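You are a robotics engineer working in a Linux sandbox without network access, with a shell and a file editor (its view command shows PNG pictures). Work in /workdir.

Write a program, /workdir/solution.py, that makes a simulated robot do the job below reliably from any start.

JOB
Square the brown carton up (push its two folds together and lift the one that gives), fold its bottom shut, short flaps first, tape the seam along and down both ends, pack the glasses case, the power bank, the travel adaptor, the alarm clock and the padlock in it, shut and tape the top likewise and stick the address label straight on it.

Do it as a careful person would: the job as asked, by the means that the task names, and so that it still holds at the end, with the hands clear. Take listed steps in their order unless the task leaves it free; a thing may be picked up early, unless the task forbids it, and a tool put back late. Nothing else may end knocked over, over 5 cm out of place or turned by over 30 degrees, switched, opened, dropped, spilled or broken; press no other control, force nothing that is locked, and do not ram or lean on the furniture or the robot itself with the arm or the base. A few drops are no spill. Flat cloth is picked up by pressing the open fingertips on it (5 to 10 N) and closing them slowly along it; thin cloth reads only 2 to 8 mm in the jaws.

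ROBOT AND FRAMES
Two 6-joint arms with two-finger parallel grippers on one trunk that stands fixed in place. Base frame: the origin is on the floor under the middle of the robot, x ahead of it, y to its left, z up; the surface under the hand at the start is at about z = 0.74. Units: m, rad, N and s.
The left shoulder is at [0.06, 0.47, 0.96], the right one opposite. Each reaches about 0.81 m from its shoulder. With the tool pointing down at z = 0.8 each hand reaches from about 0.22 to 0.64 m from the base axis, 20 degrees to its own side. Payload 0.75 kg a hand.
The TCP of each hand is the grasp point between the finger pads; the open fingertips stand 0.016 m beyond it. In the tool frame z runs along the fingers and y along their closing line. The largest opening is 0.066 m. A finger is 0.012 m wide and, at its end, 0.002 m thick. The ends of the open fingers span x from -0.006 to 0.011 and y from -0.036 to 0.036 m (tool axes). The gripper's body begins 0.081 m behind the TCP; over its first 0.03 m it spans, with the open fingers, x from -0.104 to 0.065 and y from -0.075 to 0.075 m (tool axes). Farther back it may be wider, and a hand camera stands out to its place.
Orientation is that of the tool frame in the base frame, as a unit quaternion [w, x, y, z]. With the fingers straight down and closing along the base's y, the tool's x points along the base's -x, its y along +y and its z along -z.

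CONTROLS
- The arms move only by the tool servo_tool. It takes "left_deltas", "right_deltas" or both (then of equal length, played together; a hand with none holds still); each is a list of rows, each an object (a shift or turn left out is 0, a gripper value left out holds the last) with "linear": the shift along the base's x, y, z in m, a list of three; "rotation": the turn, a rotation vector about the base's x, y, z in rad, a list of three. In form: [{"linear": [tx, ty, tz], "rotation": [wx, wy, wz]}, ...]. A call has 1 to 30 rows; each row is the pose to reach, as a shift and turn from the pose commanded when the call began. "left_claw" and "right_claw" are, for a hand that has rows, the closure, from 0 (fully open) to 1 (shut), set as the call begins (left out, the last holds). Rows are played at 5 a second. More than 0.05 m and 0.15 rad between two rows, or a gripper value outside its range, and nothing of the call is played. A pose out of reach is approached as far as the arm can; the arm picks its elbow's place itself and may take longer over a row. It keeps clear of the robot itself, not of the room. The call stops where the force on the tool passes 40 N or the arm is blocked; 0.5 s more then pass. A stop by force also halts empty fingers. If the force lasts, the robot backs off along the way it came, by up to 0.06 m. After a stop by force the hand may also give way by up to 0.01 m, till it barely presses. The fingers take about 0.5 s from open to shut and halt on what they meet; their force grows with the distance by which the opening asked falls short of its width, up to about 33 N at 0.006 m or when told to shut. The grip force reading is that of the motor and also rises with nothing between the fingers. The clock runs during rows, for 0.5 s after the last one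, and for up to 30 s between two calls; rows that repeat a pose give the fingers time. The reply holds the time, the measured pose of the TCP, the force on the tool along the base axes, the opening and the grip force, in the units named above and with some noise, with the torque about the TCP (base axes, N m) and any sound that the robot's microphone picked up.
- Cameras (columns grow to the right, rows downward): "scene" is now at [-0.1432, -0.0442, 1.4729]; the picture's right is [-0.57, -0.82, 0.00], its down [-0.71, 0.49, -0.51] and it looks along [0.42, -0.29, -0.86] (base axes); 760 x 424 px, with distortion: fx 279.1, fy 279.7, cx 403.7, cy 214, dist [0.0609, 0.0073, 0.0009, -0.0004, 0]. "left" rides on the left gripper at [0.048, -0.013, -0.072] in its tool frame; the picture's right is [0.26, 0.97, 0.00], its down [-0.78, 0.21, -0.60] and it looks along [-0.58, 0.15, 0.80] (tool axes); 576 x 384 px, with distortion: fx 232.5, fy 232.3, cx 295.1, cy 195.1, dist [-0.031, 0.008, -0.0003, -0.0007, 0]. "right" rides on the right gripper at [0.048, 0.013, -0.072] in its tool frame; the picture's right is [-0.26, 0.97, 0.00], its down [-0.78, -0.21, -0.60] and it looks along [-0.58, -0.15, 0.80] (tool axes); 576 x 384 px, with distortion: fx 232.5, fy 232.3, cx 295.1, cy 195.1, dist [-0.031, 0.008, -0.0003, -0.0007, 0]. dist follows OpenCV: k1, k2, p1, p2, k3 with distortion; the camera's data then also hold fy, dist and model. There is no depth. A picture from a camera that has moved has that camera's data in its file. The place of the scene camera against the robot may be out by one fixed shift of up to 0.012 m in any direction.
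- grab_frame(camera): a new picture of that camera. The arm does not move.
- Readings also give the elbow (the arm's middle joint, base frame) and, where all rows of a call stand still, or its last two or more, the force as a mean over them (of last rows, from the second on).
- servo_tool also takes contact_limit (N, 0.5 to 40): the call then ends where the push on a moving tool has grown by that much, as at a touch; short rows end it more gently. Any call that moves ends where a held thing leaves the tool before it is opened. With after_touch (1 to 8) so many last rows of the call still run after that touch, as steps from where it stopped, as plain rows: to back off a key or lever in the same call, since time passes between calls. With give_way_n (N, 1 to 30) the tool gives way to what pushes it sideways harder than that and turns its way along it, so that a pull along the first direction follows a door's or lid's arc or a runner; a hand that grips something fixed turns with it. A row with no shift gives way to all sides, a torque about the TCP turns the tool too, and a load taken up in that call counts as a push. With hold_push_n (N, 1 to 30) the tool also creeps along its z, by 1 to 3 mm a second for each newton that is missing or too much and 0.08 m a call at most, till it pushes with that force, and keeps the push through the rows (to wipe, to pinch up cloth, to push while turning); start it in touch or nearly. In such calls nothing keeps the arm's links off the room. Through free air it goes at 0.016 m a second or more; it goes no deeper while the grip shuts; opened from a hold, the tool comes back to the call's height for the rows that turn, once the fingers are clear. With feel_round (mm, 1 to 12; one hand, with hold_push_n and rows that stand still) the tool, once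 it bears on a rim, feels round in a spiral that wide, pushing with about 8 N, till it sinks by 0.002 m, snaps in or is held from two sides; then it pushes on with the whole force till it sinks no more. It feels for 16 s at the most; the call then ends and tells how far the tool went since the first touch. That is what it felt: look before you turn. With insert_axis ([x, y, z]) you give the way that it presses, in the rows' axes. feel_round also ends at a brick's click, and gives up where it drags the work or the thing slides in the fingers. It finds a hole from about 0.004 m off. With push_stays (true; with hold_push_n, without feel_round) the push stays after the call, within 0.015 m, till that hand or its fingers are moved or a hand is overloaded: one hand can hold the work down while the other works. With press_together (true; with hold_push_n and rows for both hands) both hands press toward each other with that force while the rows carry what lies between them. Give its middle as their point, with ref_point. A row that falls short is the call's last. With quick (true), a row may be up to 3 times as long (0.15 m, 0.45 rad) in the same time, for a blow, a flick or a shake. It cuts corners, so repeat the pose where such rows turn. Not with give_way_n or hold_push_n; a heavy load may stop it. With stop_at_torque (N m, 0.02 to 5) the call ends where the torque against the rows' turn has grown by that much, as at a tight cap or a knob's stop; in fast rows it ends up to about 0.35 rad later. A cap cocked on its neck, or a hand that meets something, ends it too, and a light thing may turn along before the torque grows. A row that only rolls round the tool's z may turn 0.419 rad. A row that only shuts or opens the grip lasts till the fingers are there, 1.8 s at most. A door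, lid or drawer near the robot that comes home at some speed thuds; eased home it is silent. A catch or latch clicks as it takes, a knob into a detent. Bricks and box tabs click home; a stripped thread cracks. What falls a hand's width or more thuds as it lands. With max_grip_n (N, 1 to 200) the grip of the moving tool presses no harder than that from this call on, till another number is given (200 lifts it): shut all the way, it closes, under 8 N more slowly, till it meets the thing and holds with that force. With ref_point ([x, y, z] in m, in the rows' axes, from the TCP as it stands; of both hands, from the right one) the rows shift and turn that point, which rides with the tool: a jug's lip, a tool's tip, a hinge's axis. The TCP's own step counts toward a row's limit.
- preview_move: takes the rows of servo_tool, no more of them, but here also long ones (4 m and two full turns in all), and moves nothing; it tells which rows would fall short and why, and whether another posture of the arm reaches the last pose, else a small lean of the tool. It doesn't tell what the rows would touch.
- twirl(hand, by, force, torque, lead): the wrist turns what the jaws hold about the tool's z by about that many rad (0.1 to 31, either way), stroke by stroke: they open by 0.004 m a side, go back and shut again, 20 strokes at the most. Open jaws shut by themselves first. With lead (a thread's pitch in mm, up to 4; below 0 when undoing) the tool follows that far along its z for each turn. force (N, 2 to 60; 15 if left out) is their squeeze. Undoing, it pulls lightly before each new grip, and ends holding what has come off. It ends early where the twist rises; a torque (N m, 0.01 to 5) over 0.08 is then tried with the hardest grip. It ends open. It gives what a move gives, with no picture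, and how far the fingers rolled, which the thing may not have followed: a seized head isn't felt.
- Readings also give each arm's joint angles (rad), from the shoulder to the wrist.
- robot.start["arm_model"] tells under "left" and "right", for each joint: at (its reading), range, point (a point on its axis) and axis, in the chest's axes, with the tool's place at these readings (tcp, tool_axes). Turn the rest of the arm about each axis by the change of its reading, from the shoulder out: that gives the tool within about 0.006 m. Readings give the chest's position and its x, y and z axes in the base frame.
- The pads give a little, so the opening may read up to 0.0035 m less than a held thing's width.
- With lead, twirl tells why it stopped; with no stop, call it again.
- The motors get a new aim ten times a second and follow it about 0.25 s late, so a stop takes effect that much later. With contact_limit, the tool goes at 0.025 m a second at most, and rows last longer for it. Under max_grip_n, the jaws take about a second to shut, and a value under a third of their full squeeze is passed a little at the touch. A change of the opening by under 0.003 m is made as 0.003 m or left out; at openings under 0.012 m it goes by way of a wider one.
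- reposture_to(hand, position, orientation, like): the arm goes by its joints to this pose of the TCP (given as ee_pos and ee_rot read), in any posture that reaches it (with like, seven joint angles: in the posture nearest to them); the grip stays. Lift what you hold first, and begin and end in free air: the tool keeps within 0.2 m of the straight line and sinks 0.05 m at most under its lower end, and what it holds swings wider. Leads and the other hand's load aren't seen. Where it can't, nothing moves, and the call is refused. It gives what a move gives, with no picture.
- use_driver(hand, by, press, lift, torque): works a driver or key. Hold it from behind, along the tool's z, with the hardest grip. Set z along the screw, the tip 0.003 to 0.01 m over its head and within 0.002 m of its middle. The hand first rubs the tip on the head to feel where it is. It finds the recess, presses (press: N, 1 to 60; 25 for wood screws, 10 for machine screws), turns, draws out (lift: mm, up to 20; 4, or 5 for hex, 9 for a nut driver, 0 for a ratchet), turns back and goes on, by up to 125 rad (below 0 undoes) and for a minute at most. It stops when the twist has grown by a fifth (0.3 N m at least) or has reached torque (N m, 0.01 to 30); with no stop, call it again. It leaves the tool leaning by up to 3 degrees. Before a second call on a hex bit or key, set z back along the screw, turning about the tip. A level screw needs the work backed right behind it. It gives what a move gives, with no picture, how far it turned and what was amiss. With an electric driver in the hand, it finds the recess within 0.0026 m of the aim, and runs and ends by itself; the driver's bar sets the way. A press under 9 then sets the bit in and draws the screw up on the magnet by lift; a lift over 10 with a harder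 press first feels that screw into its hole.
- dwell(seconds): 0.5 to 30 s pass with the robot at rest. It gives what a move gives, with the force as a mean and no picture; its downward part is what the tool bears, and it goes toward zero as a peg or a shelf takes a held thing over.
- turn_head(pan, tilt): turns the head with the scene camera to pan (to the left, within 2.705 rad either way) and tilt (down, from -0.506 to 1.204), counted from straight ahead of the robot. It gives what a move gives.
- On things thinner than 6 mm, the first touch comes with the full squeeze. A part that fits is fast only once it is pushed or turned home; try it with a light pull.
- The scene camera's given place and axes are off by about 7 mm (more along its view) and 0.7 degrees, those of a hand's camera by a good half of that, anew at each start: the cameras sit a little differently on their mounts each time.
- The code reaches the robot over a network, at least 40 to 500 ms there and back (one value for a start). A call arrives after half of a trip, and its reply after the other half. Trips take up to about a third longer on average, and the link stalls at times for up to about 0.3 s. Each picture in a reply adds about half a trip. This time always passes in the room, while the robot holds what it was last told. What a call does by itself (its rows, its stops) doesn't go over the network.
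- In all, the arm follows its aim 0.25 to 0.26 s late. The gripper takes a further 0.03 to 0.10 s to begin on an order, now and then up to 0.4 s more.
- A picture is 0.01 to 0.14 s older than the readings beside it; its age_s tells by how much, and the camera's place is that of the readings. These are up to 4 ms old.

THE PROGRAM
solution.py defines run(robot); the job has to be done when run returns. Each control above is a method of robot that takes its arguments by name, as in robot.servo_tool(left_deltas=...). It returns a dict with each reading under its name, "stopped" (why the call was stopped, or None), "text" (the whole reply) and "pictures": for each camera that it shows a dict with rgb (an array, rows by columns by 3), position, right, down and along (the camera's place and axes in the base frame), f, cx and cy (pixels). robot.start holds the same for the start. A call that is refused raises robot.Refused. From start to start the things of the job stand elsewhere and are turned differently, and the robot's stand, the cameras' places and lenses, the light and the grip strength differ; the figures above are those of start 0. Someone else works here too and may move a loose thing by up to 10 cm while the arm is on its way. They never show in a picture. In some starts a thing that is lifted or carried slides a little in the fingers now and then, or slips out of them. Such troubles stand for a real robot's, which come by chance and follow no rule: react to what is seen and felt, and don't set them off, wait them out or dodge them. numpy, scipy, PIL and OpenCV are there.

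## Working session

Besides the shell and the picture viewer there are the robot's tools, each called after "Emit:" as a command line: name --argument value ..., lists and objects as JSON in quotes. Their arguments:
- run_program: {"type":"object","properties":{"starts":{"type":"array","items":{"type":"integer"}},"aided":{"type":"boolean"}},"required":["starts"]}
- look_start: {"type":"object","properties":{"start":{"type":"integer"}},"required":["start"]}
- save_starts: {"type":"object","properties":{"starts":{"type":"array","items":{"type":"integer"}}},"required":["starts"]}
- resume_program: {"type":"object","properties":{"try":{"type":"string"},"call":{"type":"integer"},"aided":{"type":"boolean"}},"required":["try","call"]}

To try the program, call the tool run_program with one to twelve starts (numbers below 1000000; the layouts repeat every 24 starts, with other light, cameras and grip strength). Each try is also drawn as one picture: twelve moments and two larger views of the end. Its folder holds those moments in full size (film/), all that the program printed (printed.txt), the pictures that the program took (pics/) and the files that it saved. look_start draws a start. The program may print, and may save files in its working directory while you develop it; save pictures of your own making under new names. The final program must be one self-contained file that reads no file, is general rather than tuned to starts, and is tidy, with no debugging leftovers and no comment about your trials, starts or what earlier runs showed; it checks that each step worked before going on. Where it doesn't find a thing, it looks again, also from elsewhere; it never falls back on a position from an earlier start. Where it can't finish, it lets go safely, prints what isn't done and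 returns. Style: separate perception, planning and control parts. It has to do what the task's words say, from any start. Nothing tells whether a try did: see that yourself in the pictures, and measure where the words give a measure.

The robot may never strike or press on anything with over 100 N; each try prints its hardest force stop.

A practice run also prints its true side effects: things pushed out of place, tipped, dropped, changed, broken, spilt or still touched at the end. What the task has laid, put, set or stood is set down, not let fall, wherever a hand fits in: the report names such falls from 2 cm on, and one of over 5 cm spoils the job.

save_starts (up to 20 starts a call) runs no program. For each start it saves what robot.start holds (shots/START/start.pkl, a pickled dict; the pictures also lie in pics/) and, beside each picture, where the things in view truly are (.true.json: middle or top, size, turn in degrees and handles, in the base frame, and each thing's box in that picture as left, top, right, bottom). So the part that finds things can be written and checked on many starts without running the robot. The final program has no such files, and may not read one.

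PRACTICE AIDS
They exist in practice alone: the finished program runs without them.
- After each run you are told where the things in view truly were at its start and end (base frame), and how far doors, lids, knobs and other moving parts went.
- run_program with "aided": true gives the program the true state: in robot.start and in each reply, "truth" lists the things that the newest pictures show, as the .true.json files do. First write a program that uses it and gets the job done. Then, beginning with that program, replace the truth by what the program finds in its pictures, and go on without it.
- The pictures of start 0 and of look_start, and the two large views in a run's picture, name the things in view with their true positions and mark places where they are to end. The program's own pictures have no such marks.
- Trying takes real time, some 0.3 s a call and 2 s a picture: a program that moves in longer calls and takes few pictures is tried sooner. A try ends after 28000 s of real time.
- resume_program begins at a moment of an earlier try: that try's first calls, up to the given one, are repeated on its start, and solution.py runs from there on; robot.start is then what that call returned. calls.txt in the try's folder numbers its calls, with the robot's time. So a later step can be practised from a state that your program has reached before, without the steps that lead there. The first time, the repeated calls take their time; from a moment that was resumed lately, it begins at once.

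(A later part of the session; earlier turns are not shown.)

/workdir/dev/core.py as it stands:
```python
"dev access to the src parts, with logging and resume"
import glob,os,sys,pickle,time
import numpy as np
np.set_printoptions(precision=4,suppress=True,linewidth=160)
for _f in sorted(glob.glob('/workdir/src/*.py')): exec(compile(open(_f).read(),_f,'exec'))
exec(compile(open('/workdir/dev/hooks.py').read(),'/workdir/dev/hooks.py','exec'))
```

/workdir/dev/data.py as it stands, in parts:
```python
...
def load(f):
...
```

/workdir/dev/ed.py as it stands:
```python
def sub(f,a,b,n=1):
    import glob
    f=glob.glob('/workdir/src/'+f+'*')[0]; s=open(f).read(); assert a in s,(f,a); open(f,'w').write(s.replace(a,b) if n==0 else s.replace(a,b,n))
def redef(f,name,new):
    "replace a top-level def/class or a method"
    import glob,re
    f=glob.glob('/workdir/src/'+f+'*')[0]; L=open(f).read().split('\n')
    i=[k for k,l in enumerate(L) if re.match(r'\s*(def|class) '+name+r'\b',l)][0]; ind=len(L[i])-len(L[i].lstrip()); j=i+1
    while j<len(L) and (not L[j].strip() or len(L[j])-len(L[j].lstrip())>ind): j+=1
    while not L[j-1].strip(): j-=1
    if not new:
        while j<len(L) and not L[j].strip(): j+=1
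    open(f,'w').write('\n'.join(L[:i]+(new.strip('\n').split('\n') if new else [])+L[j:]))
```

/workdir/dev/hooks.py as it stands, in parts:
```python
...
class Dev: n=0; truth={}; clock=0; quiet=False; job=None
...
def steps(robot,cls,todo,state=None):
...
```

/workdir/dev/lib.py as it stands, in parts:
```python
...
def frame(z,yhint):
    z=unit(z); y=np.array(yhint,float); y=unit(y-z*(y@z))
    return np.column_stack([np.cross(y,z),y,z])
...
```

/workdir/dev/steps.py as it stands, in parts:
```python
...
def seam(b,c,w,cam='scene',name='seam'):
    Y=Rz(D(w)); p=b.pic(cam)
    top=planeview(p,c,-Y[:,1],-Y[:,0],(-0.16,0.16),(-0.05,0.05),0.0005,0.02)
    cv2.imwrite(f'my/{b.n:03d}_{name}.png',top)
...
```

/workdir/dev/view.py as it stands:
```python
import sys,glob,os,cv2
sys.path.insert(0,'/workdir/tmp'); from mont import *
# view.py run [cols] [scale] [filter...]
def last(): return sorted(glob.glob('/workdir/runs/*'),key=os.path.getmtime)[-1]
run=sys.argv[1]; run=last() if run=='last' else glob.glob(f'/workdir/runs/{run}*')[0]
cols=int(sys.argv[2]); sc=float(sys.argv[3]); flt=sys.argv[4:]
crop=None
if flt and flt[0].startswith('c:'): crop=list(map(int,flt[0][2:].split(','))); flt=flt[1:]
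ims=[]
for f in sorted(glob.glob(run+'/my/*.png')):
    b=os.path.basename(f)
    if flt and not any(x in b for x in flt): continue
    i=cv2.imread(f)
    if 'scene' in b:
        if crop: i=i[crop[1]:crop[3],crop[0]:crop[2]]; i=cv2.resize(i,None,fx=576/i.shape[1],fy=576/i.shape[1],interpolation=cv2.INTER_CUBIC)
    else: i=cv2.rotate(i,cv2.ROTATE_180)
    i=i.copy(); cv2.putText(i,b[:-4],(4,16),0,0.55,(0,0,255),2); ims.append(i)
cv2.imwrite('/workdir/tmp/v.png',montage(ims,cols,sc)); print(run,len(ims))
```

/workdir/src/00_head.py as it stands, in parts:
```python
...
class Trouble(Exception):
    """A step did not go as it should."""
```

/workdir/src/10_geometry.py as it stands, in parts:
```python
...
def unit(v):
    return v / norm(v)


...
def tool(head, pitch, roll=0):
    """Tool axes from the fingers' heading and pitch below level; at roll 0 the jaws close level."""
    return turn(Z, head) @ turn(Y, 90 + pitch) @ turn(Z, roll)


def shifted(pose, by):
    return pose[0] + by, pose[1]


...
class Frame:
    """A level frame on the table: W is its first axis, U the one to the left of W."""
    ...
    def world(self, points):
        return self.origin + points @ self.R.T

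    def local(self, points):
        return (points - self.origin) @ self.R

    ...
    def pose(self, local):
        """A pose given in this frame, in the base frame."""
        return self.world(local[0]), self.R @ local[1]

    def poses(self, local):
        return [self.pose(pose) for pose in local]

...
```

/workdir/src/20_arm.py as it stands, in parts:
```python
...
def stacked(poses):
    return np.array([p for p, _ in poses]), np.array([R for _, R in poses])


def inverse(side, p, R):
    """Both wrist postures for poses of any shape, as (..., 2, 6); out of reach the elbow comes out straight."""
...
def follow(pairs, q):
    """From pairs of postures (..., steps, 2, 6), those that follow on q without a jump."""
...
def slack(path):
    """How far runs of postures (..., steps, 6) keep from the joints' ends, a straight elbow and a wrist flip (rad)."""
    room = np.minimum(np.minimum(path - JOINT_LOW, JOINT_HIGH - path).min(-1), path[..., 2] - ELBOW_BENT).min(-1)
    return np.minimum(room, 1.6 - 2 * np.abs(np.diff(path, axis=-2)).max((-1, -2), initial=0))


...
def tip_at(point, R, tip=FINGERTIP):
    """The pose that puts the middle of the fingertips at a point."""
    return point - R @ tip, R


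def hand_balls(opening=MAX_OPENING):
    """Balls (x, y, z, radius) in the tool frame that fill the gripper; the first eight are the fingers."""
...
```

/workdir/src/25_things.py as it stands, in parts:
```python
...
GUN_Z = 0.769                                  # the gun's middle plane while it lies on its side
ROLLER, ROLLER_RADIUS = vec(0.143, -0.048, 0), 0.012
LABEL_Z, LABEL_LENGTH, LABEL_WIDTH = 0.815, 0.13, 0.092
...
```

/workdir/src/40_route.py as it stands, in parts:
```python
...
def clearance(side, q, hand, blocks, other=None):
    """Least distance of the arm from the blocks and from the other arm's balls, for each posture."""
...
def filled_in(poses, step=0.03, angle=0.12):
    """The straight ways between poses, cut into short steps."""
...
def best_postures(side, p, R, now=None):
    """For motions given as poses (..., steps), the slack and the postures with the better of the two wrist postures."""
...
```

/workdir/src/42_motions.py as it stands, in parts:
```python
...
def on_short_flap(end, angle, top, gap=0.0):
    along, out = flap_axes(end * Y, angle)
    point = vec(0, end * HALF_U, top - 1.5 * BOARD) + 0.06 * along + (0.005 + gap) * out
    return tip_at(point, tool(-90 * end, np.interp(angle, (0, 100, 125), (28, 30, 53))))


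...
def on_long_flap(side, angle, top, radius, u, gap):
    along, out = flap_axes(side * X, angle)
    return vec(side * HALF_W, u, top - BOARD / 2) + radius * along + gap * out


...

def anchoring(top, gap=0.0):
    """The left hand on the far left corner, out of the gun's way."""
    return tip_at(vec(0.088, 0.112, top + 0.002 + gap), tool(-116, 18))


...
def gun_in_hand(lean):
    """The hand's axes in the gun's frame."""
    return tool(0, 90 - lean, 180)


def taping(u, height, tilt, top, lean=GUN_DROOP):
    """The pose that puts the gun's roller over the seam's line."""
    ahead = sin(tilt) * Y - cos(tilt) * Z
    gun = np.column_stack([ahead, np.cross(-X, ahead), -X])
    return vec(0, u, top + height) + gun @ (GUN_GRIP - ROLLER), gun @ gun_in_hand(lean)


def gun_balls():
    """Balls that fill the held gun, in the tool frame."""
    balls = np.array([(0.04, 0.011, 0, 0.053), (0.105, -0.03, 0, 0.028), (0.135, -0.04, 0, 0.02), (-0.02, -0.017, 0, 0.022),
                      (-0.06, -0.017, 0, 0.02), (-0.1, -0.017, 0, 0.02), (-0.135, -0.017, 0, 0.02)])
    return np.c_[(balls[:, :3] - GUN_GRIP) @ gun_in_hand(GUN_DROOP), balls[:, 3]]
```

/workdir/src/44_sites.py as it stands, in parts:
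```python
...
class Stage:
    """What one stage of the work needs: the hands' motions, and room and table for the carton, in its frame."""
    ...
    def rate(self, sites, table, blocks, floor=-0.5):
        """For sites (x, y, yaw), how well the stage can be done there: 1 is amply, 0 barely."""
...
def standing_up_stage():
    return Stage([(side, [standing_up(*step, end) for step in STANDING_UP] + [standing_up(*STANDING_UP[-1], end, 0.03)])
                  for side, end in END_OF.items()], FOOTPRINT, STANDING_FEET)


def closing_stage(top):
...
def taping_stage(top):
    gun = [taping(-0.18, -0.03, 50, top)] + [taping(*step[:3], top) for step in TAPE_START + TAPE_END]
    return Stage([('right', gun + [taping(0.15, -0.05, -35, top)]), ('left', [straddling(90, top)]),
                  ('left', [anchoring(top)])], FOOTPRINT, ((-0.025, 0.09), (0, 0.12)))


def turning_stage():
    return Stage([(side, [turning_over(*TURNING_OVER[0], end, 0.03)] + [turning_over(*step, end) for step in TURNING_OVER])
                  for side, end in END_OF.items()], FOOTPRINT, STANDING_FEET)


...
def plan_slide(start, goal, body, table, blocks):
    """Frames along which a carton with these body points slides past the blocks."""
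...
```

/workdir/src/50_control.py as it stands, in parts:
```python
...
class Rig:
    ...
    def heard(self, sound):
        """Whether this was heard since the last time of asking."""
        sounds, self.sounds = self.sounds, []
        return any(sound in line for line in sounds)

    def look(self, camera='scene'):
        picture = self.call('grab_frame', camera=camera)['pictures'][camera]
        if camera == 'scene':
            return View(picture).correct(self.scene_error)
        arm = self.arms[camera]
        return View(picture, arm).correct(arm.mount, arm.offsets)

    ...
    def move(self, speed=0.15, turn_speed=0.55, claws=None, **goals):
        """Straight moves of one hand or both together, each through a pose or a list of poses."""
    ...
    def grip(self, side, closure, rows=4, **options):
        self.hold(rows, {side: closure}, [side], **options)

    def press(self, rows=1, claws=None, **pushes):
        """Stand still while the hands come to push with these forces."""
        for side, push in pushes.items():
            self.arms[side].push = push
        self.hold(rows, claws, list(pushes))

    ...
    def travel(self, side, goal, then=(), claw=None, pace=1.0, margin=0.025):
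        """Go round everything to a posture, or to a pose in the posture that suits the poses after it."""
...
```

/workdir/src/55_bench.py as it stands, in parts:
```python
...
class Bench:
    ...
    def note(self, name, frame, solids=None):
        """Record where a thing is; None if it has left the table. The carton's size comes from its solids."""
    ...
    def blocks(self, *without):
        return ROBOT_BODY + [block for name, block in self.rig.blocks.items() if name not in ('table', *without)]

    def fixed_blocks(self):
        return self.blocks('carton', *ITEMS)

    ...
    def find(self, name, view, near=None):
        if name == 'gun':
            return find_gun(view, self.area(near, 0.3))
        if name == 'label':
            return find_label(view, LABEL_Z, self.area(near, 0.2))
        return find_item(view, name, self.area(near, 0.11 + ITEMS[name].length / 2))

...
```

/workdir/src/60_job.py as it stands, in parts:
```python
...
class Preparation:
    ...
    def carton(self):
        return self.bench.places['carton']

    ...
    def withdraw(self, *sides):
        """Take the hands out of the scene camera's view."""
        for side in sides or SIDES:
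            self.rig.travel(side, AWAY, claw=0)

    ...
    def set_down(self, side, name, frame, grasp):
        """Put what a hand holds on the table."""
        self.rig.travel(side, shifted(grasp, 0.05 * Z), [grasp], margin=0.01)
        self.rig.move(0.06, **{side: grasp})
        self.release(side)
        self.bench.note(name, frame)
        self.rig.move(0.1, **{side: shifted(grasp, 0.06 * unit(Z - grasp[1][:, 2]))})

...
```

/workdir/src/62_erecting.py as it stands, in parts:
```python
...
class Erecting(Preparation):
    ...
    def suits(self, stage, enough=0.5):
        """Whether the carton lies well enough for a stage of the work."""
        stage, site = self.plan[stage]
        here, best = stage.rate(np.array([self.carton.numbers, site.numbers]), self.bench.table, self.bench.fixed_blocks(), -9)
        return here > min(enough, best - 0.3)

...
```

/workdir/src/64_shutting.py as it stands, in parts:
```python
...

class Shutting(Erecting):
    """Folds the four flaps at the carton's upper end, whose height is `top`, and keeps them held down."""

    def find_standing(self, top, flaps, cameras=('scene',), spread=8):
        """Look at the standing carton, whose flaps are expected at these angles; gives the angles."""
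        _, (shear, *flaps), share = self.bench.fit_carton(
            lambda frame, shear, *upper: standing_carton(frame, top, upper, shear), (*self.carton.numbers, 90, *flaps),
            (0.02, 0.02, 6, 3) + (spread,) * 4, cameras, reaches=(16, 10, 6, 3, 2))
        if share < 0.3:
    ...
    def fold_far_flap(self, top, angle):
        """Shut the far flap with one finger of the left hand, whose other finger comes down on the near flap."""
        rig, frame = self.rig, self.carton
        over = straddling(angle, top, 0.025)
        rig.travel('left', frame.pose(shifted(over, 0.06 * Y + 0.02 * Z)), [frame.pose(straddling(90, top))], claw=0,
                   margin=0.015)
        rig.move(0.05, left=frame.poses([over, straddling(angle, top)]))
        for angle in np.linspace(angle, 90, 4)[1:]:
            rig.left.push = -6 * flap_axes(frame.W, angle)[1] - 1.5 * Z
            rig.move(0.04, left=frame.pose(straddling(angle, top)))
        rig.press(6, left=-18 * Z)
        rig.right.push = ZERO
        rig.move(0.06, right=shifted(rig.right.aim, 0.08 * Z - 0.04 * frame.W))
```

Emit:
resume_program --try "094_start14" --call 175 --aided true

```text
start 14: the program ran to its end; ended at 602 s after 60 calls; force stops 0; side effects: post carton back bottom is still touched; post carton front bottom is still touched; picture: runs/095_start14/film.png
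truly, at the start (base frame, m): brown carton middle [0.497, -0.145, 0.742], turned -90.0 degrees; glasses case middle [0.437, 0.213, 0.757], turned -2.0 degrees; brown carton inside top [0.455, -0.145, 0.841], turned -90.0 degrees; power bank middle [0.427, 0.128, 0.751], turned 3.0 degrees; travel adaptor middle [0.559, 0.03, 0.759], turned -88.0 degrees; alarm clock middle [0.487, 0.043, 0.752], turned -95.0 degrees; padlock middle [0.41, 0.307, 0.749], turned -45.0 degrees; address label middle [0.63, 0.168, 0.815], turned -90.0 degrees; brown carton left bottom flap middle [0.403, -0.117, 0.749], turned to 0.0 degrees (shut 90.0, open 0.0); brown carton front bottom flap middle [0.399, -0.145, 0.742], turned to 0.0 degrees (shut 90.0, open 0.0); label feeder middle [0.648, 0.168, 0.777], turned -90.0 degrees; brown carton left wall middle [0.497, -0.117, 0.749], turned to 2.0 degrees (shut 90.0, open 0.0); brown carton back bottom flap middle [0.399, -0.34, 0.752], turned to 0.0 degrees (shut 90.0, open 0.0); brown carton right bottom flap middle [0.403, -0.368, 0.745], turned to -0.0 degrees (shut 90.0, open 0.0)
truly, at the end (base frame, m): brown carton middle [0.324, -0.239, 0.886], turned -67.0 degrees; glasses case middle [0.437, 0.213, 0.757], turned -2.0 degrees; brown carton inside top [0.415, -0.2, 0.928], turned -67.0 degrees; power bank middle [0.503, 0.319, 0.751], turned 0.0 degrees; travel adaptor middle [0.613, 0.315, 0.759], turned -153.0 degrees; alarm clock middle [0.44, -0.669, 0.752], turned -97.0 degrees; padlock middle [0.41, 0.307, 0.749], turned -45.0 degrees; address label middle [0.63, 0.168, 0.815], turned -90.0 degrees; brown carton left bottom flap middle [0.385, -0.128, 0.93], turned to 90.0 degrees (shut 90.0, open 0.0); brown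 carton left wall middle [0.365, -0.083, 0.886], turned to 90.2 degrees (shut 90.0, open 0.0); brown carton front bottom flap middle [0.369, -0.219, 0.934], turned to 90.2 degrees (shut 90.0, open 0.0); brown carton back bottom flap middle [0.461, -0.179, 0.934], turned to 90.2 degrees (shut 90.0, open 0.0); brown carton right bottom flap middle [0.445, -0.271, 0.93], turned to 90.0 degrees (shut 90.0, open 0.0); brown carton left top flap middle [0.366, -0.083, 0.792], turned to -0.0 degrees (shut 90.0, open 0.0); brown carton right wall middle [0.465, -0.316, 0.886], turned to 90.2 degrees (shut 90.0, open 0.0); brown carton front top flap middle [0.331, -0.236, 0.789], turned to 7.7 degrees (shut 90.0, open 0.0)
truly, parts that move: brown carton left bottom flap turns from 90 (shut) to 0 (open) degrees: 0 at the start, 0 to 103.7 on the way, 90 at the end; brown carton front bottom flap turns from 90 (shut) to 0 (open) degrees: 0 at the start, -1 to 90.3 on the way, 90.2 at the end; brown carton left wall turns from 90 (shut) to 0 (open) degrees: 2 at the start, 2 to 135 on the way, 90.2 at the end; brown carton back bottom flap turns from 90 (shut) to 0 (open) degrees: 0 at the start, -1.5 to 90.2 on the way, 90.2 at the end; brown carton right bottom flap turns from 90 (shut) to 0 (open) degrees: -0 at the start, -0 to 125.1 on the way, 90 at the end; brown carton back wall turns from 90 (shut) to 0 (open) degrees: 178 at the start, 45 to 178 on the way, 89.8 at the end; brown carton back top flap turns from 90 (shut) to 0 (open) degrees: 0 at the start, -0.6 to 2.9 on the way, 0.2 at the end; brown carton front top flap turns from 90 (shut) to 0 (open) degrees: 0 at the start, -1.4 to 8 on the way, 7.7 at the end
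```

```bash
cd /workdir; dev/sum 095 | tail -18; python3 dev/view.py last 4 0.6 c:260,60,580,320
```

```text
== 095_start14
STEP one 175
FIT 178 (0.4291, -0.1970, 21.8) [87.8 -0.4  0.   1.8  1.7] 0.82 | T [0.332, -0.233, 0.886] yaw 22.0 tilt 90 
FIT 191 (0.4281, -0.1943, 24.0) [88.3 -2.5 97.  -0.1 70.6] 0.72 | T [0.334, -0.234, 0.886] yaw 24.0 tilt 90 leftB=103.3 frontB=-1 left=88 backB=-1.5 rightB=74.3 back=92 right=88
FIT 196 (0.4278, -0.1939, 23.8) [88.2 -2.7 90.   0.5 90.3] 0.68 | T [0.333, -0.234, 0.886] yaw 24.0 tilt 90 leftB=95.3 frontB=-1 left=88 backB=-1.5 rightB=95.9 back=92
FIT 210 (0.4302, -0.1931, 24.0) [88.  -2.3 80.3 40.  79.3] 0.78 | T [0.336, -0.232, 0.886] yaw 23.0 tilt 90 leftB=85.2 frontB=-1 left=88 backB=43.8 rightB=88.9 back=92 backT=2.2
FIT 220 (0.4273, -0.1906, 23.8) [90.5 79.9 90.  42.8 90.3] 0.6 | T [0.328, -0.237, 0.886] yaw 23.0 tilt 90 leftB=89.2 frontB=80.1 left=90.4 backB=38.8 rightB=89.4 frontT=5.7 back=89.6 backT=0.9
FIT 227 (0.4214, -0.1943, 23.5) [89.8 89.  90.  39.8 90.4] 0.51 | T [0.328, -0.237, 0.886] yaw 23.0 tilt 90 leftB=90 frontB=90.2 left=90.2 backB=38.8 rightB=90 frontT=5.3 back=89.8
FIT 235 (0.4157, -0.1963, 23.7) [89.6 89.  90.  89.4 90.5] 0.56 | T [0.324, -0.239, 0.886] yaw 23.0 tilt 90 leftB=90 frontB=90.2 left=90.2 backB=90.2 rightB=90 frontT=7.7 back=89.8
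DONE 235
/workdir/runs/095_start14 7
```

View /workdir/tmp/v.png

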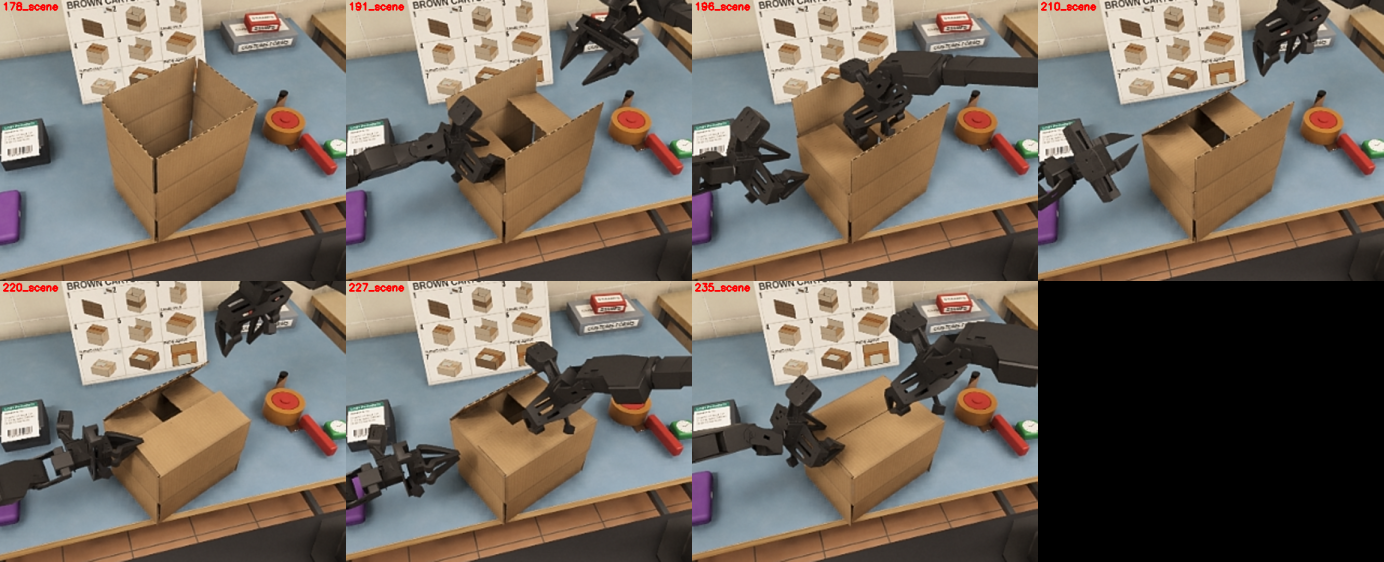

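```bash
cd /workdir
cat > tmp/e.py <<'E'
import sys; sys.path.insert(0,'/workdir/dev')
from ed import *
sub('10','''    def poses(self, local):''','''    def relative(self, pose):
        """A pose given in the base frame, in this frame."""
        return self.local(pose[0]), self.R.T @ pose[1]

    def poses(self, local):''')
sub('42','''def anchoring(top''','''def steering(top, gap=0.0):
    """The open right hand across the right end of the seam."""
    return tip_at(vec(0, -0.075, top + 0.002 + gap), tool(75, 65))


def anchoring(top''')
sub('42','''def taping(u''','''def at_gun(lean=GUN_LEAN, back=0.0):
    """The hold on the gun that lies on the table, in its frame."""
    R = gun_in_hand(lean)
    return GUN_GRIP + GUN_Z * Z + back * unit(1.5 * Z - R[:, 2]), R


def taping(u''')
E
python3 tmp/e.py; cat > tmp/t4.py <<'E'
import sys; sys.path.insert(0,'/workdir/dev')
from core import *
A=pickle.load(open('/workdir/tmp/layouts.pk','rb'))
for n,L in enumerate(A):
    g=L['gun']; P=stacked(filled_in(g.poses([at_gun(back=0.09),at_gun()])))
    pairs=inverse('right',*P); paths=follow(pairs[None],pairs[0]); 
    bl=ROBOT_BODY+[L['card']]
    print(n,g,'tab',L['table'][[0,2,3]].round(2),'lab',L['label'],slack(paths).round(2),clearance('right',paths,hand_balls(),bl).min(1).round(3),paths[0,-1].round(1))
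E
python3 tmp/t4.py
```

```text
0 (0.5192, -0.7576, 18.6) tab [ 0.2  -1.08  0.25] lab (0.5450, 0.0130, -17.0) [0.41 0.41] [0.052 0.052] [-0.9  0.8  1.6  1.1  0.8  1.1]
1 (0.4974, -0.8039, 11.2) tab [ 0.2  -1.1   0.25] lab (0.5440, -0.0490, 6.0) [0.4 0.4] [0.053 0.053] [-1.   0.8  1.6  1.1  0.8  1.1]
2 (0.5595, -0.7725, 20.7) tab [ 0.3  -1.11  0.27] lab (0.5980, 0.0520, -32.0) [0.29 0.29] [0.05 0.05] [-0.8  0.9  1.3  1.   0.9  1.3]
3 (0.5103, -0.7503, 6.4) tab [ 0.3  -1.09  0.27] lab (0.6240, -0.1250, -8.0) [0.5 0.5] [0.054 0.054] [-0.9  0.7  1.8  1.4  0.6  1. ]
4 (0.4481, -0.7572, -20.9) tab [ 0.25 -1.04  0.31] lab (0.5710, 0.0170, 3.0) [0.66 0.32] [0.062 0.062] [-0.8  0.6  2.2  2.3  0.4  0.4]
5 (0.4858, -0.7642, 21.4) tab [ 0.2  -1.09  0.25] lab (0.5590, -0.0180, 15.0) [0.42 0.42] [0.053 0.053] [-0.9  0.8  1.6  1.1  0.9  1. ]
6 (0.5117, -0.6453, -19.9) tab [ 0.25 -0.95  0.41] lab (0.6290, 0.0530, 22.0) [ 0.07 -0.01] [0.069 0.069] [-0.4  0.5  2.2  3.   0.4  0.1]
7 (0.5789, -0.7118, -21.1) tab [ 0.3  -1.    0.36] lab (0.6400, 0.1000, 25.0) [0.41 0.3 ] [0.06 0.06] [-0.5  0.7  1.9  2.6  0.2  0.4]
8 (0.5451, -0.6534, 14.3) tab [ 0.25 -0.95  0.41] lab (0.5110, 0.2000, 1.0) [0.54 0.54] [0.057 0.057] [-0.7  0.7  1.9  1.5  0.6  0.9]
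9 (0.5484, -0.6946, -19.4) tab [ 0.3  -1.    0.35] lab (0.6520, 0.1120, -31.0) [0.37 0.22] [0.063 0.063] [-0.5  0.6  2.   2.7  0.3  0.3]
10 (0.5408, -0.6831, 5.6) tab [ 0.3  -1.01  0.37] lab (0.6300, 0.0680, 0.0) [0.55 0.55] [0.057 0.057] [-0.7  0.7  1.9  1.6  0.5  0.9]
11 (0.6617, -0.5484, -19.0) tab [ 0.35 -0.85  0.52] lab (0.6340, 0.2110, -7.0) [0.48 0.48] [0.071 0.071] [-0.1  0.7  1.7 -2.   0.2 -0.9]
12 (0.5930, -0.7497, 5.6) tab [ 0.3  -1.07  0.26] lab (0.6200, -0.0680, 9.0) [0.38 0.38] [0.051 0.051] [-0.7  0.8  1.5  1.2  0.6  1.3]
13 (0.5665, -0.7320, -14.2) tab [ 0.25 -1.04  0.3 ] lab (0.5650, 0.0060, 2.0) [0.53 0.53] [0.057 0.057] [-0.6  0.7  1.8  2.   0.3  0.8]
14 (0.5178, -0.5854, 4.1) tab [ 0.3  -0.86  0.45] lab (0.6300, 0.1680, 0.0) [0.67 0.34] [0.068 0.068] [-0.5  0.6  2.2  2.2  0.5  0.4]
15 (0.4831, -0.7327, 4.0) tab [ 0.25 -1.05  0.31] lab (0.5800, 0.0170, 0.0) [0.57 0.57] [0.057 0.057] [-0.9  0.7  2.   1.5  0.6  0.8]
16 (0.5009, -0.6272, -3.2) tab [ 0.3  -1.01  0.37] lab (0.6460, 0.0860, 4.0) [0.68 0.29] [0.066 0.066] [-0.6  0.5  2.2  2.3  0.5  0.4]
17 (0.5047, -0.6521, 3.9) tab [ 0.3  -0.98  0.35] lab (0.6300, 0.0670, 0.0) [0.64 0.53] [0.061 0.061] [-0.7  0.6  2.1  1.9  0.5  0.6]
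18 (0.6143, -0.6346, -6.4) tab [ 0.3  -0.97  0.36] lab (0.5330, 0.0550, -1.0) [0.52 0.52] [0.064 0.064] [-0.4  0.7  1.8  2.1  0.2  0.8]
19 (0.4289, -0.6765, -0.5) tab [ 0.25 -1.01  0.31] lab (0.5630, 0.0280, 13.0) [0.7  0.34] [0.065 0.065] [-0.9  0.5  2.3  2.   0.6  0.4]
20 (0.5133, -0.6488, -8.0) tab [ 0.3  -0.99  0.35] lab (0.6560, 0.1110, -30.0) [0.64 0.29] [0.065 0.065] [-0.6  0.6  2.2  2.4  0.4  0.4]
21 (0.4695, -0.7150, 4.3) tab [ 0.25 -1.04  0.3 ] lab (0.5800, 0.0180, 0.0) [0.61 0.61] [0.059 0.059] [-0.9  0.6  2.   1.6  0.6  0.7]
22 (0.5389, -0.7383, 4.1) tab [ 0.25 -1.03  0.3 ] lab (0.5870, 0.0030, -8.0) [0.49 0.49] [0.054 0.054] [-0.8  0.7  1.8  1.4  0.6  1. ]
23 (0.5107, -0.7492, 23.6) tab [ 0.25 -1.04  0.31] lab (0.6160, -0.0530, 9.0) [0.4 0.4] [0.052 0.052] [-0.9  0.8  1.5  1.1  0.9  1.1]
```

```bash
cd /workdir; cat > src/66_taping.py <<'E'
# ======================================================================== the job: taping an end

SHUT = (90, 90, 90, 90)
HOLDING_DOWN = 16


class Taping(Shutting):
    """Tapes the seam while the left hand holds the flaps down."""

    def slide_shut(self, top, stage):
        """Slide the carton under both hands to where the gun reaches all of the seam."""
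        rig, bench = self.rig, self.bench
        for _ in range(3):
            self.find_standing(top, SHUT)
            if self.suits(stage, 0.7):
                return
            frames = plan_slide(self.carton, self.plan[stage][1], FOOTPRINT, bench.table, bench.fixed_blocks())
            holds = {'left': self.carton.relative(rig.left.aim), 'right': steering(top)}
            ways = {side: [frame.pose(hold) for frame in frames] for side, hold in holds.items()}
            rig.travel('right', self.carton.pose(steering(top, 0.04)), ways['right'], claw=0, margin=0.015)
            rig.move(0.05, right=ways['right'][0])
            rig.press(left=-8 * Z, right=-8 * Z)
            for side, way in ways.items():
                rig.arms[side].push = -8 * Z + 3 * (way[-1][0] - way[0][0]) / (norm(way[-1][0] - way[0][0]) + 0.005)
            rig.move(0.03, 0.15, **ways)
            rig.press(4, left=-HOLDING_DOWN * Z, right=-2 * Z)
            rig.right.push = ZERO
            rig.move(0.08, right=frames[-1].pose(shifted(steering(top, 0.05), -0.1 * Y)))
            rig.blocks['carton'].frame = bench.places['carton'] = frames[-1]

    def take_gun(self):
        rig, bench, arm = self.rig, self.bench, self.rig.right
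        self.withdraw('right')
        frame = bench.find('gun', bench.look())
        if frame is None:
            raise Trouble('the tape gun is not to be seen')
        bench.note('gun', frame)
        rig.travel('right', frame.pose(at_gun(back=0.08)), [frame.pose(at_gun())], claw=0)
        print('GUN', frame, bench.find('gun', bench.look('right'), frame), Dev.truth.get('tape gun'))
        grasp = frame.pose(at_gun())
        rig.move(0.05, right=frame.pose(at_gun(back=0.04)))
        print('GUN', frame, bench.find('gun', bench.look('right'), frame), Dev.truth.get('tape gun'))
        rig.move(0.05, right=grasp)
        rig.grip('right', 1, 6, max_grip_n=200)
        if not 0.014 < arm.opening < 0.028:
            raise Trouble('the fingers missed the tape gun')
        hand = gun_in_hand(GUN_DROOP)
        arm.load, arm.held = (GUN_MASS, (GUN_CENTRE - GUN_GRIP) @ hand), gun_balls()
        arm.push_point = (ROLLER - GUN_GRIP) @ hand
        arm.taken = 'gun', frame, frame.pose(at_gun(GUN_DROOP))
        bench.note('gun', None)
        rig.move(0.08, right=shifted(grasp, 0.1 * Z))

    def roll(self, steps, top):
        rig = self.rig
        for u, height, tilt, along, up in steps:
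            rig.right.push = along * self.carton.U + up * Z
            rig.move(0.03, 0.35, right=self.carton.pose(taping(u, height, tilt, top)))

    def tape(self, top):
        rig, frame = self.rig, self.carton
        rig.travel('right', frame.pose(taping(-0.18, -0.03, 50, top)),
                   frame.poses(taping(*step[:3], top) for step in TAPE_START + TAPE_END), margin=0.015)
        for camera in ('scene', 'left', 'right'):
            self.bench.look(camera)
        self.roll([(-0.152, TAPE_START[0][1], 50, 0, 0), *TAPE_START], top)
        for camera in ('scene', 'left', 'right'):
            self.bench.look(camera)
        rig.press(left=ZERO)
        rig.move(0.06, claws={'left': 0.8}, left=[shifted(rig.left.aim, 0.025 * Z), *frame.poses([anchoring(top, 0.02), anchoring(top)])])
        rig.press(3, left=-12 * Z)
        for camera in ('scene', 'left', 'right'):
            self.bench.look(camera)
        self.roll(TAPE_END, top)
        for camera in ('scene', 'left', 'right'):
            self.bench.look(camera)
        for tilt in range(-45, -15, 7):
            self.roll([(0.1405, -0.052, tilt, -3.5, 0)], top)
            if rig.heard('snap'):
                break
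        rig.right.push = ZERO
        rig.move(0.1, right=frame.poses([taping(0.175, -0.045, tilt, top), taping(0.175, 0.06, -35, top), taping(-0.1, 0.08, 0, top)]))
        rig.press(left=ZERO)
        rig.move(0.06, left=frame.pose(shifted(anchoring(top, 0.04), 0.06 * Y)))


E
cat > tmp/e.py <<'E'
import sys; sys.path.insert(0,'/workdir/dev')
from ed import *
sub('25',"ROLLER, ROLLER_RADIUS = vec(0.143, -0.048, 0), 0.012","GUN_MASS, GUN_CENTRE, ROLLER = 0.37, vec(0.03, 0, 0), vec(0.143, -0.048, 0)")
sub('64',"rig.press(6, left=-18 * Z)","rig.press(6, left=-HOLDING_DOWN * Z)")
sub('66','''SHUT = (90, 90, 90, 90)
HOLDING_DOWN = 16


''','')
sub('64','class Shutting','''SHUT = (90, 90, 90, 90)
HOLDING_DOWN = 16                      # the push that keeps all four flaps shut


class Shutting''')
E
python3 tmp/e.py
cat > solution.py <<'E'
import sys; sys.path.insert(0,'/workdir/dev')
from core import *
def slide(j): j.slide_shut(HIGH_TOP,'tape bottom')
def tape(j): j.tape(HIGH_TOP)
def back(j): j.set_down('right',*j.rig.right.taken)
def run(robot): steps(robot,Taping,[slide,lambda j:j.take_gun(),tape,back,fin],(95,235))
E
```

```text
(no output)
```

Emit:
resume_program --try "095_start14" --call 235 --aided true

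```text
start 14: the program ran to its end; ended at 623 s after 11 calls; force stops 0; side effects: post carton back bottom is still touched; post carton front bottom is still touched; picture: runs/096_start14/film.png
truly, at the start (base frame, m): brown carton middle [0.497, -0.145, 0.742], turned -90.0 degrees; glasses case middle [0.437, 0.213, 0.757], turned -2.0 degrees; brown carton inside top [0.455, -0.145, 0.841], turned -90.0 degrees; power bank middle [0.427, 0.128, 0.751], turned 3.0 degrees; travel adaptor middle [0.559, 0.03, 0.759], turned -88.0 degrees; alarm clock middle [0.487, 0.043, 0.752], turned -95.0 degrees; padlock middle [0.41, 0.307, 0.749], turned -45.0 degrees; address label middle [0.63, 0.168, 0.815], turned -90.0 degrees; brown carton left bottom flap middle [0.403, -0.117, 0.749], turned to 0.0 degrees (shut 90.0, open 0.0); brown carton front bottom flap middle [0.399, -0.145, 0.742], turned to 0.0 degrees (shut 90.0, open 0.0); label feeder middle [0.648, 0.168, 0.777], turned -90.0 degrees; brown carton left wall middle [0.497, -0.117, 0.749], turned to 2.0 degrees (shut 90.0, open 0.0); brown carton back bottom flap middle [0.399, -0.34, 0.752], turned to 0.0 degrees (shut 90.0, open 0.0); brown carton right bottom flap middle [0.403, -0.368, 0.745], turned to -0.0 degrees (shut 90.0, open 0.0)
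truly, at the end (base frame, m): brown carton middle [0.334, -0.287, 0.886], turned -71.0 degrees; glasses case middle [0.437, 0.213, 0.757], turned -2.0 degrees; brown carton inside top [0.427, -0.255, 0.928], turned -71.0 degrees; power bank middle [0.503, 0.319, 0.751], turned 0.0 degrees; travel adaptor middle [0.613, 0.315, 0.759], turned -153.0 degrees; alarm clock middle [0.44, -0.669, 0.752], turned -97.0 degrees; padlock middle [0.41, 0.307, 0.749], turned -45.0 degrees; address label middle [0.63, 0.168, 0.815], turned -90.0 degrees; brown carton right bottom flap middle [0.453, -0.328, 0.931], turned to 90.0 degrees (shut 90.0, open 0.0); brown carton left bottom flap middle [0.402, -0.181, 0.931], turned to 90.0 degrees (shut 90.0, open 0.0); brown carton left wall middle [0.386, -0.135, 0.886], turned to 90.0 degrees (shut 90.0, open 0.0); brown carton right wall middle [0.47, -0.374, 0.886], turned to 90.0 degrees (shut 90.0, open 0.0); brown carton front bottom flap middle [0.38, -0.271, 0.934], turned to 90.2 degrees (shut 90.0, open 0.0); brown carton back bottom flap middle [0.475, -0.238, 0.934], turned to 90.2 degrees (shut 90.0, open 0.0); brown carton back wall middle [0.521, -0.221, 0.886], turned to 90.0 degrees (shut 90.0, open 0.0); brown carton left top flap middle [0.386, -0.135, 0.793], turned to -0.0 degrees (shut 90.0, open 0.0)
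truly, parts that move: brown carton left bottom flap turns from 90 (shut) to 0 (open) degrees: 0 at the start, 0 to 103.7 on the way, 90 at the end; brown carton front bottom flap turns from 90 (shut) to 0 (open) degrees: 0 at the start, -1 to 90.3 on the way, 90.2 at the end; brown carton left wall turns from 90 (shut) to 0 (open) degrees: 2 at the start, 2 to 90.4 on the way, 90 at the end; brown carton back bottom flap turns from 90 (shut) to 0 (open) degrees: 0 at the start, -1.5 to 90.2 on the way, 90.2 at the end; brown carton right bottom flap turns from 90 (shut) to 0 (open) degrees: -0 at the start, -0 to 125.1 on the way, 90 at the end; brown carton left top flap turns from 90 (shut) to 0 (open) degrees: 0 at the start, 0 to 0 on the way, -0 at the end; brown carton back wall turns from 90 (shut) to 0 (open) degrees: 92.5 at the start, 89.6 to 92.8 on the way, 90 at the end; brown carton front top flap turns from 90 (shut) to 0 (open) degrees: 0.4 at the start, 0 to 8.6 on the way, 5.6 at the end
```

```bash
cd /workdir; dev/sum 096 . 330| tail -48; python3 dev/view.py last 4 0.6 c:260,60,580,320
```

```text
== 096_start14
STEP slide 235
FIT 236 (0.4157, -0.1963, 23.7) [89.5 88.7 90.  89.4 90.5] 0.55 | T [0.324, -0.239, 0.886] yaw 23.0 tilt 90 leftB=90 frontB=90.2 left=90.2 backB=90.2 frontT=7.7
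FIT 243 (0.4267, -0.2518, 20.6) [89.1 88.6 90.  90.1 90.4] 0.57 | T [0.333, -0.288, 0.886] yaw 19.0 tilt 90 leftB=90 frontB=90.2 left=90 backB=90.2 rightB=90 frontT=6.1
FAILED 246           ~^^^
  File "solution.py", line 3, in slide
  File "/workdir/src/66_taping.py", line 21, in slide_shut
  File "/workdir/dev/hooks.py", line 88, in g
  File "/workdir/src/50_control.py", line 165, in move
core.Trouble: the left arm cannot follow a move
/workdir/runs/096_start14 2
```

View /workdir/tmp/v.png

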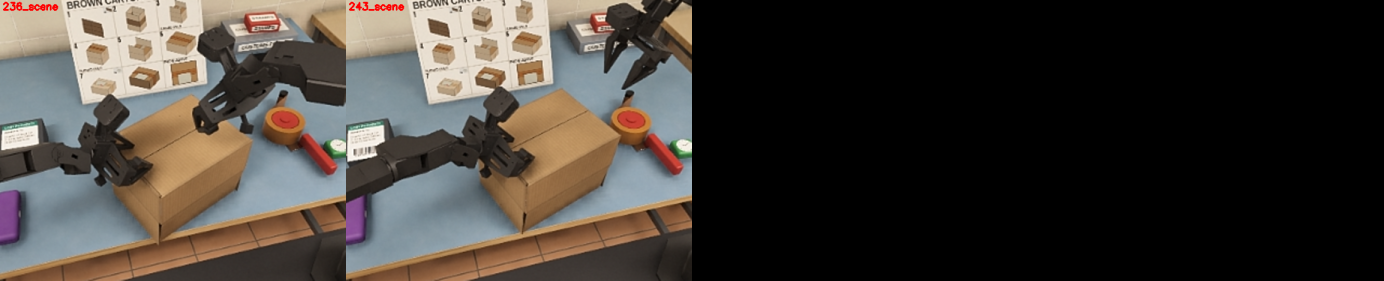

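```bash
cd /workdir; grep '^\[' runs/096*/log.txt | cut -c1-120; python3 - <<'E'
import sys; sys.path.insert(0,'/workdir/dev')
from core import *
j,_,_=pickle.load(open('/workdir/runs/095_start14/st/235.pk','rb'))
b=j.bench
for k,(s,f) in j.plan.items(): print(k,f,s.rate(f.numbers[None],b.table,b.fixed_blocks(),-9))
s=j.plan['tape bottom'][0]
for yaw in (10,15,20,25,30,35,40):
    S=SITES[SITES[:,2]==yaw]; r=s.rate(S,b.table,b.fixed_blocks(),0); g=S[r>0.7]
    print(yaw,len(g),(g.min(0)[:2],g.max(0)[:2]) if len(g) else '',r.max().round(2))
E
```

```text
[237 t=606] r p=[ 0.446 -0.269  0.995] e=[ 0 -1  1] re=[0 0 0] f=[-9 -2 -2] op=0.0657
[238 t=608] r p=[ 0.447 -0.269  0.956] e=[ 0 -1  2] re=[0 0 0] f=[1 0 5] op=0.0657
[239 t=609] l p=[ 0.38 -0.1   0.95] e=[-1  1 -2] re=[ 0 -1  0] f=[ 0  1 11] op=0.066
[239 t=609] r p=[ 0.447 -0.269  0.956] e=[ 1 -1  1] re=[0 0 0] f=[ 4  0 17] op=0.0657
[240 t=613] l p=[ 0.378 -0.178  0.949] e=[-5 -2 -3] re=[ 0 -1 -1] f=[-6 14  6] op=0.066
[240 t=613] r p=[ 0.449 -0.333  0.956] e=[-3  9  2] re=[0 0 1] f=[6 8 7] op=0.0657
[241 t=614] l p=[ 0.38  -0.176  0.948] e=[-3  0 -3] re=[ 1  0 -1] f=[-7 12 16] op=0.066
[241 t=614] r p=[ 0.449 -0.335  0.956] e=[-4  6  1] re=[0 0 1] f=[5 3 0] op=0.0657
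[242 t=617] r p=[ 0.494 -0.432  1.005] e=[0 0 1] re=[0 0 0] f=[-11   1  -2] op=0.0657
[244 t=619] r p=[ 0.454 -0.324  0.994] e=[1 1 0] re=[0 0 0] f=[12  2  1] op=0.0657
[245 t=621] r p=[ 0.454 -0.325  0.956] e=[1 0 2] re=[0 0 0] f=[-1 -1  7] op=0.0657
[246 t=622] l p=[ 0.381 -0.177  0.949] e=[-2 -1 -3] re=[ 0  0 -1] f=[ 3 -6 10] op=0.066
[246 t=622] r p=[ 0.454 -0.325  0.956] e=[1 0 2] re=[0 0 0] f=[ 5 -1 17] op=0.0657
tape bottom (0.4200, -0.2700, 25.0) [1.3889]
shut bottom (0.4300, -0.1950, 20.0) [1.1447]
stand up (0.4300, -0.1950, 20.0) [1.2617]
square (0.4800, -0.1200, 5.0) [0.9969]
turn over (0.4300, -0.2400, 20.0) [1.0895]
pack (0.4100, -0.2850, 5.0) [1.0573]
tape top (0.4100, -0.2700, 25.0) [1.0987]
shut top (0.4300, -0.2250, 20.0) [1.1447]
10 0  -0.0
15 0  0.03
20 1 (array([ 0.38 , -0.285]), array([ 0.38 , -0.285])) 1.1
25 18 (array([ 0.38 , -0.285]), array([ 0.45 , -0.255])) 1.78
30 27 (array([ 0.39 , -0.285]), array([ 0.45 , -0.225])) 1.98
35 21 (array([ 0.39 , -0.285]), array([ 0.43 , -0.195])) 1.71
40 2 (array([ 0.4 , -0.18]), array([ 0.4  , -0.165])) 0.96
```

```bash
cd /workdir; cat > tmp/t5.py <<'E'
import sys; sys.path.insert(0,'/workdir/dev')
from core import *
def each(st,sites):
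    for side,p,ax in st.motions:
        print(side[0],end=' ')
        for s in sites: f=Frame(*s); r,q=best_postures(side,f.world(p),f.R@ax); i=np.minimum(np.minimum(q-JOINT_LOW,JOINT_HIGH-q).min(0),[9,9,q[:,2].min()-ELBOW_BENT,9,9,9]).argmin(); print(f'{r:5.2f}(j{i+1})',end=' ')
        print()
S=[(0.42,-0.25,30),(0.42,-0.27,25),(0.41,-0.225,33),(0.44,-0.25,30),(0.4,-0.25,30),(0.42,-0.27,33)]
if __name__=='__main__':
  for top in (HIGH_TOP,LOW_TOP): print('close'); each(closing_stage(top),S); print('tape'); each(taping_stage(top),S)
  print('stand'); each(standing_up_stage(),S); print('turn'); each(turning_stage(),S)
E
python3 tmp/t5.py
```

```text
close
l  0.27(j3)  0.10(j3)  0.46(j3)  0.19(j3)  0.33(j3)  0.07(j3) 
r  0.13(j5)  0.19(j5)  0.14(j5)  0.09(j5)  0.17(j5)  0.04(j5) 
l  0.45(j2)  0.41(j2)  0.52(j2)  0.43(j2)  0.47(j2)  0.38(j2) 
l  0.47(j2)  0.41(j2)  0.54(j2)  0.44(j2)  0.49(j2)  0.33(j3) 
r  0.87(j3)  0.91(j3)  0.85(j3)  0.80(j3)  0.93(j5)  0.91(j3) 
r  1.00(j3)  0.97(j3)  1.02(j3)  1.06(j3)  0.95(j3)  0.98(j3) 
l -0.06(j3) -0.52(j3)  0.23(j3) -0.22(j3)  0.06(j3) -0.41(j3) 
tape
r  0.31(j3)  0.30(j3)  0.32(j3)  0.16(j3)  0.38(j3)  0.07(j3) 
l  0.35(j3)  0.21(j3)  0.53(j3)  0.28(j3)  0.41(j3)  0.18(j3) 
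l  0.45(j2)  0.23(j3)  0.57(j2)  0.40(j2)  0.50(j2)  0.44(j2) 
close
l -0.11(j2) -0.69(j2)  0.31(j2) -0.61(j2)  0.25(j2)  0.12(j3) 
r  0.29(j5)  0.35(j5)  0.29(j5)  0.23(j3)  0.33(j5)  0.20(j5) 
l  0.24(j2)  0.20(j2)  0.29(j2)  0.22(j2)  0.25(j2)  0.17(j2) 
l  0.25(j2)  0.20(j2)  0.31(j2)  0.23(j2)  0.27(j2)  0.20(j2) 
r  0.96(j2)  0.99(j2)  0.95(j2)  0.92(j2)  1.01(j2)  0.99(j2) 
r  0.79(j3)  0.76(j3)  0.81(j3)  0.85(j3)  0.73(j3)  0.77(j3) 
l  0.22(j3) -0.01(j3)  0.26(j2)  0.12(j3)  0.30(j3)  0.05(j3) 
tape
r  0.37(j2)  0.34(j2)  0.35(j2)  0.29(j3)  0.38(j2)  0.22(j3) 
l  0.33(j2)  0.26(j2)  0.41(j2)  0.30(j2)  0.36(j2)  0.25(j2) 
l  0.27(j2)  0.14(j2)  0.37(j2)  0.22(j2)  0.31(j2)  0.26(j2) 
stand
l  0.36(j2)  0.32(j2)  0.41(j2)  0.34(j2)  0.38(j2)  0.31(j2) 
r -0.01(j2)  0.06(j5) -0.02(j2) -0.32(j3)  0.05(j5) -0.24(j3) 
turn
l  0.15(j6) -4.32(j4)  0.27(j6)  0.08(j6)  0.22(j6)  0.27(j2) 
r  0.06(j5)  0.10(j5)  0.07(j5)  0.03(j5)  0.08(j5) -0.02(j5) 
```

```bash
cd /workdir; cat > tmp/t6.py <<'E'
import sys; sys.path.insert(0,'/workdir/dev'); sys.path.insert(0,'/workdir/tmp')
from t5 import *
S+=[(0.45,-0.25,35),(0.47,-0.15,15),(0.41,-0.3,5)]
def E(t,side,P): print(t,end=' '); each(Stage([(side,P)],FOOTPRINT,STANDING_FEET),S)
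for z in (0.87,0.8):
  for pitch in (0,20,35,50): E(f'{z} {pitch:2}','right',[tip_at(vec(0,-HALF_U-g,z),tool(90,pitch)) for g in (0.035,0)])
  for pitch in (10,20,35): E(f'{z} {pitch:2}','left',[tip_at(vec(0,HALF_U+g,z),tool(-90,pitch)) for g in (0.035,0)])
for top in (HIGH_TOP,LOW_TOP):
  for p in (26,32):
    E(f'strad {p}','left',[tip_at(on_long_flap(1,a,top,np.interp(a,(40,90),(0.075,0.066)),0.095,0.005+g)-0.0335*X,tool(-90,p)) for a,g in((37,.025),(37,0),(90,0))])
  for p in (28,40,50):
    E(f'short {p}','right',[tip_at(on_short_flap(-1,a,top,g)[0]+on_short_flap(-1,a,top,g)[1]@FINGERTIP,tool(90,max(p,np.interp(a,(100,125),(30,53))))) for a,g in((0,.035),(0,0),(60,0),(118,0))])
E
python3 tmp/t6.py
```

```text
0.87  0 r  0.02(j5)  0.07(j5)  0.03(j5) -0.04(j2)  0.06(j5) -0.07(j5) -0.52(j3)  0.22(j2)  0.31(j5) 
0.87 20 r  0.23(j5)  0.29(j5)  0.24(j5)  0.17(j2)  0.27(j5)  0.14(j5) -0.35(j3)  0.40(j2)  0.52(j6) 
0.87 35 r  0.40(j2)  0.47(j5)  0.40(j2)  0.31(j3)  0.45(j5)  0.32(j5) -0.02(j3)  0.52(j2)  0.62(j6) 
0.87 50 r  0.54(j2)  0.61(j2)  0.54(j2)  0.45(j3)  0.61(j2)  0.49(j3)  0.20(j3)  0.61(j2)  0.76(j6) 
0.87 10 l  0.42(j2)  0.38(j2)  0.47(j2)  0.40(j2)  0.44(j2)  0.37(j2)  0.38(j2)  0.49(j2)  0.22(j2) 
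0.87 20 l  0.47(j2)  0.43(j2)  0.54(j2)  0.45(j2)  0.49(j2)  0.42(j2)  0.43(j2)  0.56(j2)  0.26(j2) 
0.87 35 l -0.10(j2)  0.44(j2)  0.52(j2)  0.07(j4)  0.13(j2)  0.43(j2)  0.44(j2)  0.60(j2)  0.15(j3) 
0.8  0 r -0.14(j2) -0.05(j2) -0.14(j2) -0.27(j2) -0.05(j2) -0.26(j2) -0.52(j3)  0.04(j2)  0.20(j2) 
0.8 20 r  0.10(j2)  0.17(j2)  0.10(j2)  0.02(j2)  0.17(j2)  0.03(j2) -0.52(j3)  0.24(j2)  0.40(j6) 
0.8 35 r  0.27(j2)  0.33(j2)  0.27(j2)  0.20(j2)  0.33(j2)  0.21(j2) -0.02(j3)  0.38(j2)  0.50(j6) 
0.8 50 r  0.43(j2)  0.48(j2)  0.42(j2)  0.36(j2)  0.48(j2)  0.38(j2)  0.24(j2)  0.49(j2)  0.64(j6) 
0.8 10 l  0.24(j2)  0.20(j2)  0.29(j2)  0.22(j2)  0.26(j2)  0.19(j2)  0.20(j2)  0.30(j2)  0.05(j2) 
0.8 20 l  0.31(j2)  0.27(j2)  0.36(j2)  0.29(j2)  0.33(j2)  0.26(j2)  0.27(j2)  0.38(j2)  0.11(j2) 
0.8 35 l  0.36(j2) -0.99(j2)  0.42(j2) -0.10(j6)  0.38(j2)  0.30(j2)  0.31(j2)  0.45(j2)  0.12(j2) 
strad 26 l  0.43(j3)  0.27(j3)  0.60(j2)  0.36(j3)  0.50(j3)  0.32(j3)  0.35(j3)  0.52(j3) -0.52(j3) 
strad 32 l  0.31(j3)  0.11(j3)  0.51(j3)  0.22(j3)  0.38(j3)  0.17(j3)  0.21(j3)  0.42(j3) -0.52(j3) 
short 28 r  0.14(j5)  0.19(j5)  0.14(j5)  0.06(j3)  0.18(j5)  0.04(j5) -0.52(j3)  0.51(j5)  0.44(j5) 
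short 40 r  0.22(j5)  0.28(j5)  0.22(j5)  0.12(j3)  0.26(j5)  0.13(j5) -0.52(j3)  0.52(j3)  0.52(j5) 
short 50 r  0.31(j5)  0.36(j5)  0.31(j5)  0.18(j3)  0.35(j5)  0.23(j3) -0.21(j3)  0.50(j3)  0.60(j5) 
strad 26 l -1.40(j2) -0.36(j2)  0.42(j2) -1.34(j2)  0.37(j2)  0.28(j2)  0.30(j2)  0.46(j2) -0.52(j3) 
strad 32 l  0.35(j2)  0.29(j2)  0.43(j2)  0.32(j2)  0.38(j2)  0.28(j2)  0.29(j2)  0.47(j2) -0.52(j3) 
short 28 r  0.30(j5)  0.36(j5)  0.30(j5)  0.22(j3)  0.34(j5)  0.21(j5) -0.19(j3)  0.52(j2)  0.61(j6) 
short 40 r  0.42(j5)  0.47(j5)  0.42(j5)  0.31(j3)  0.46(j5)  0.33(j5) -0.01(j3)  0.52(j2)  0.68(j6) 
short 50 r  0.53(j3)  0.59(j5)  0.52(j3)  0.40(j3)  0.58(j5)  0.44(j3)  0.13(j3)  0.54(j2)  0.73(j6) 
```

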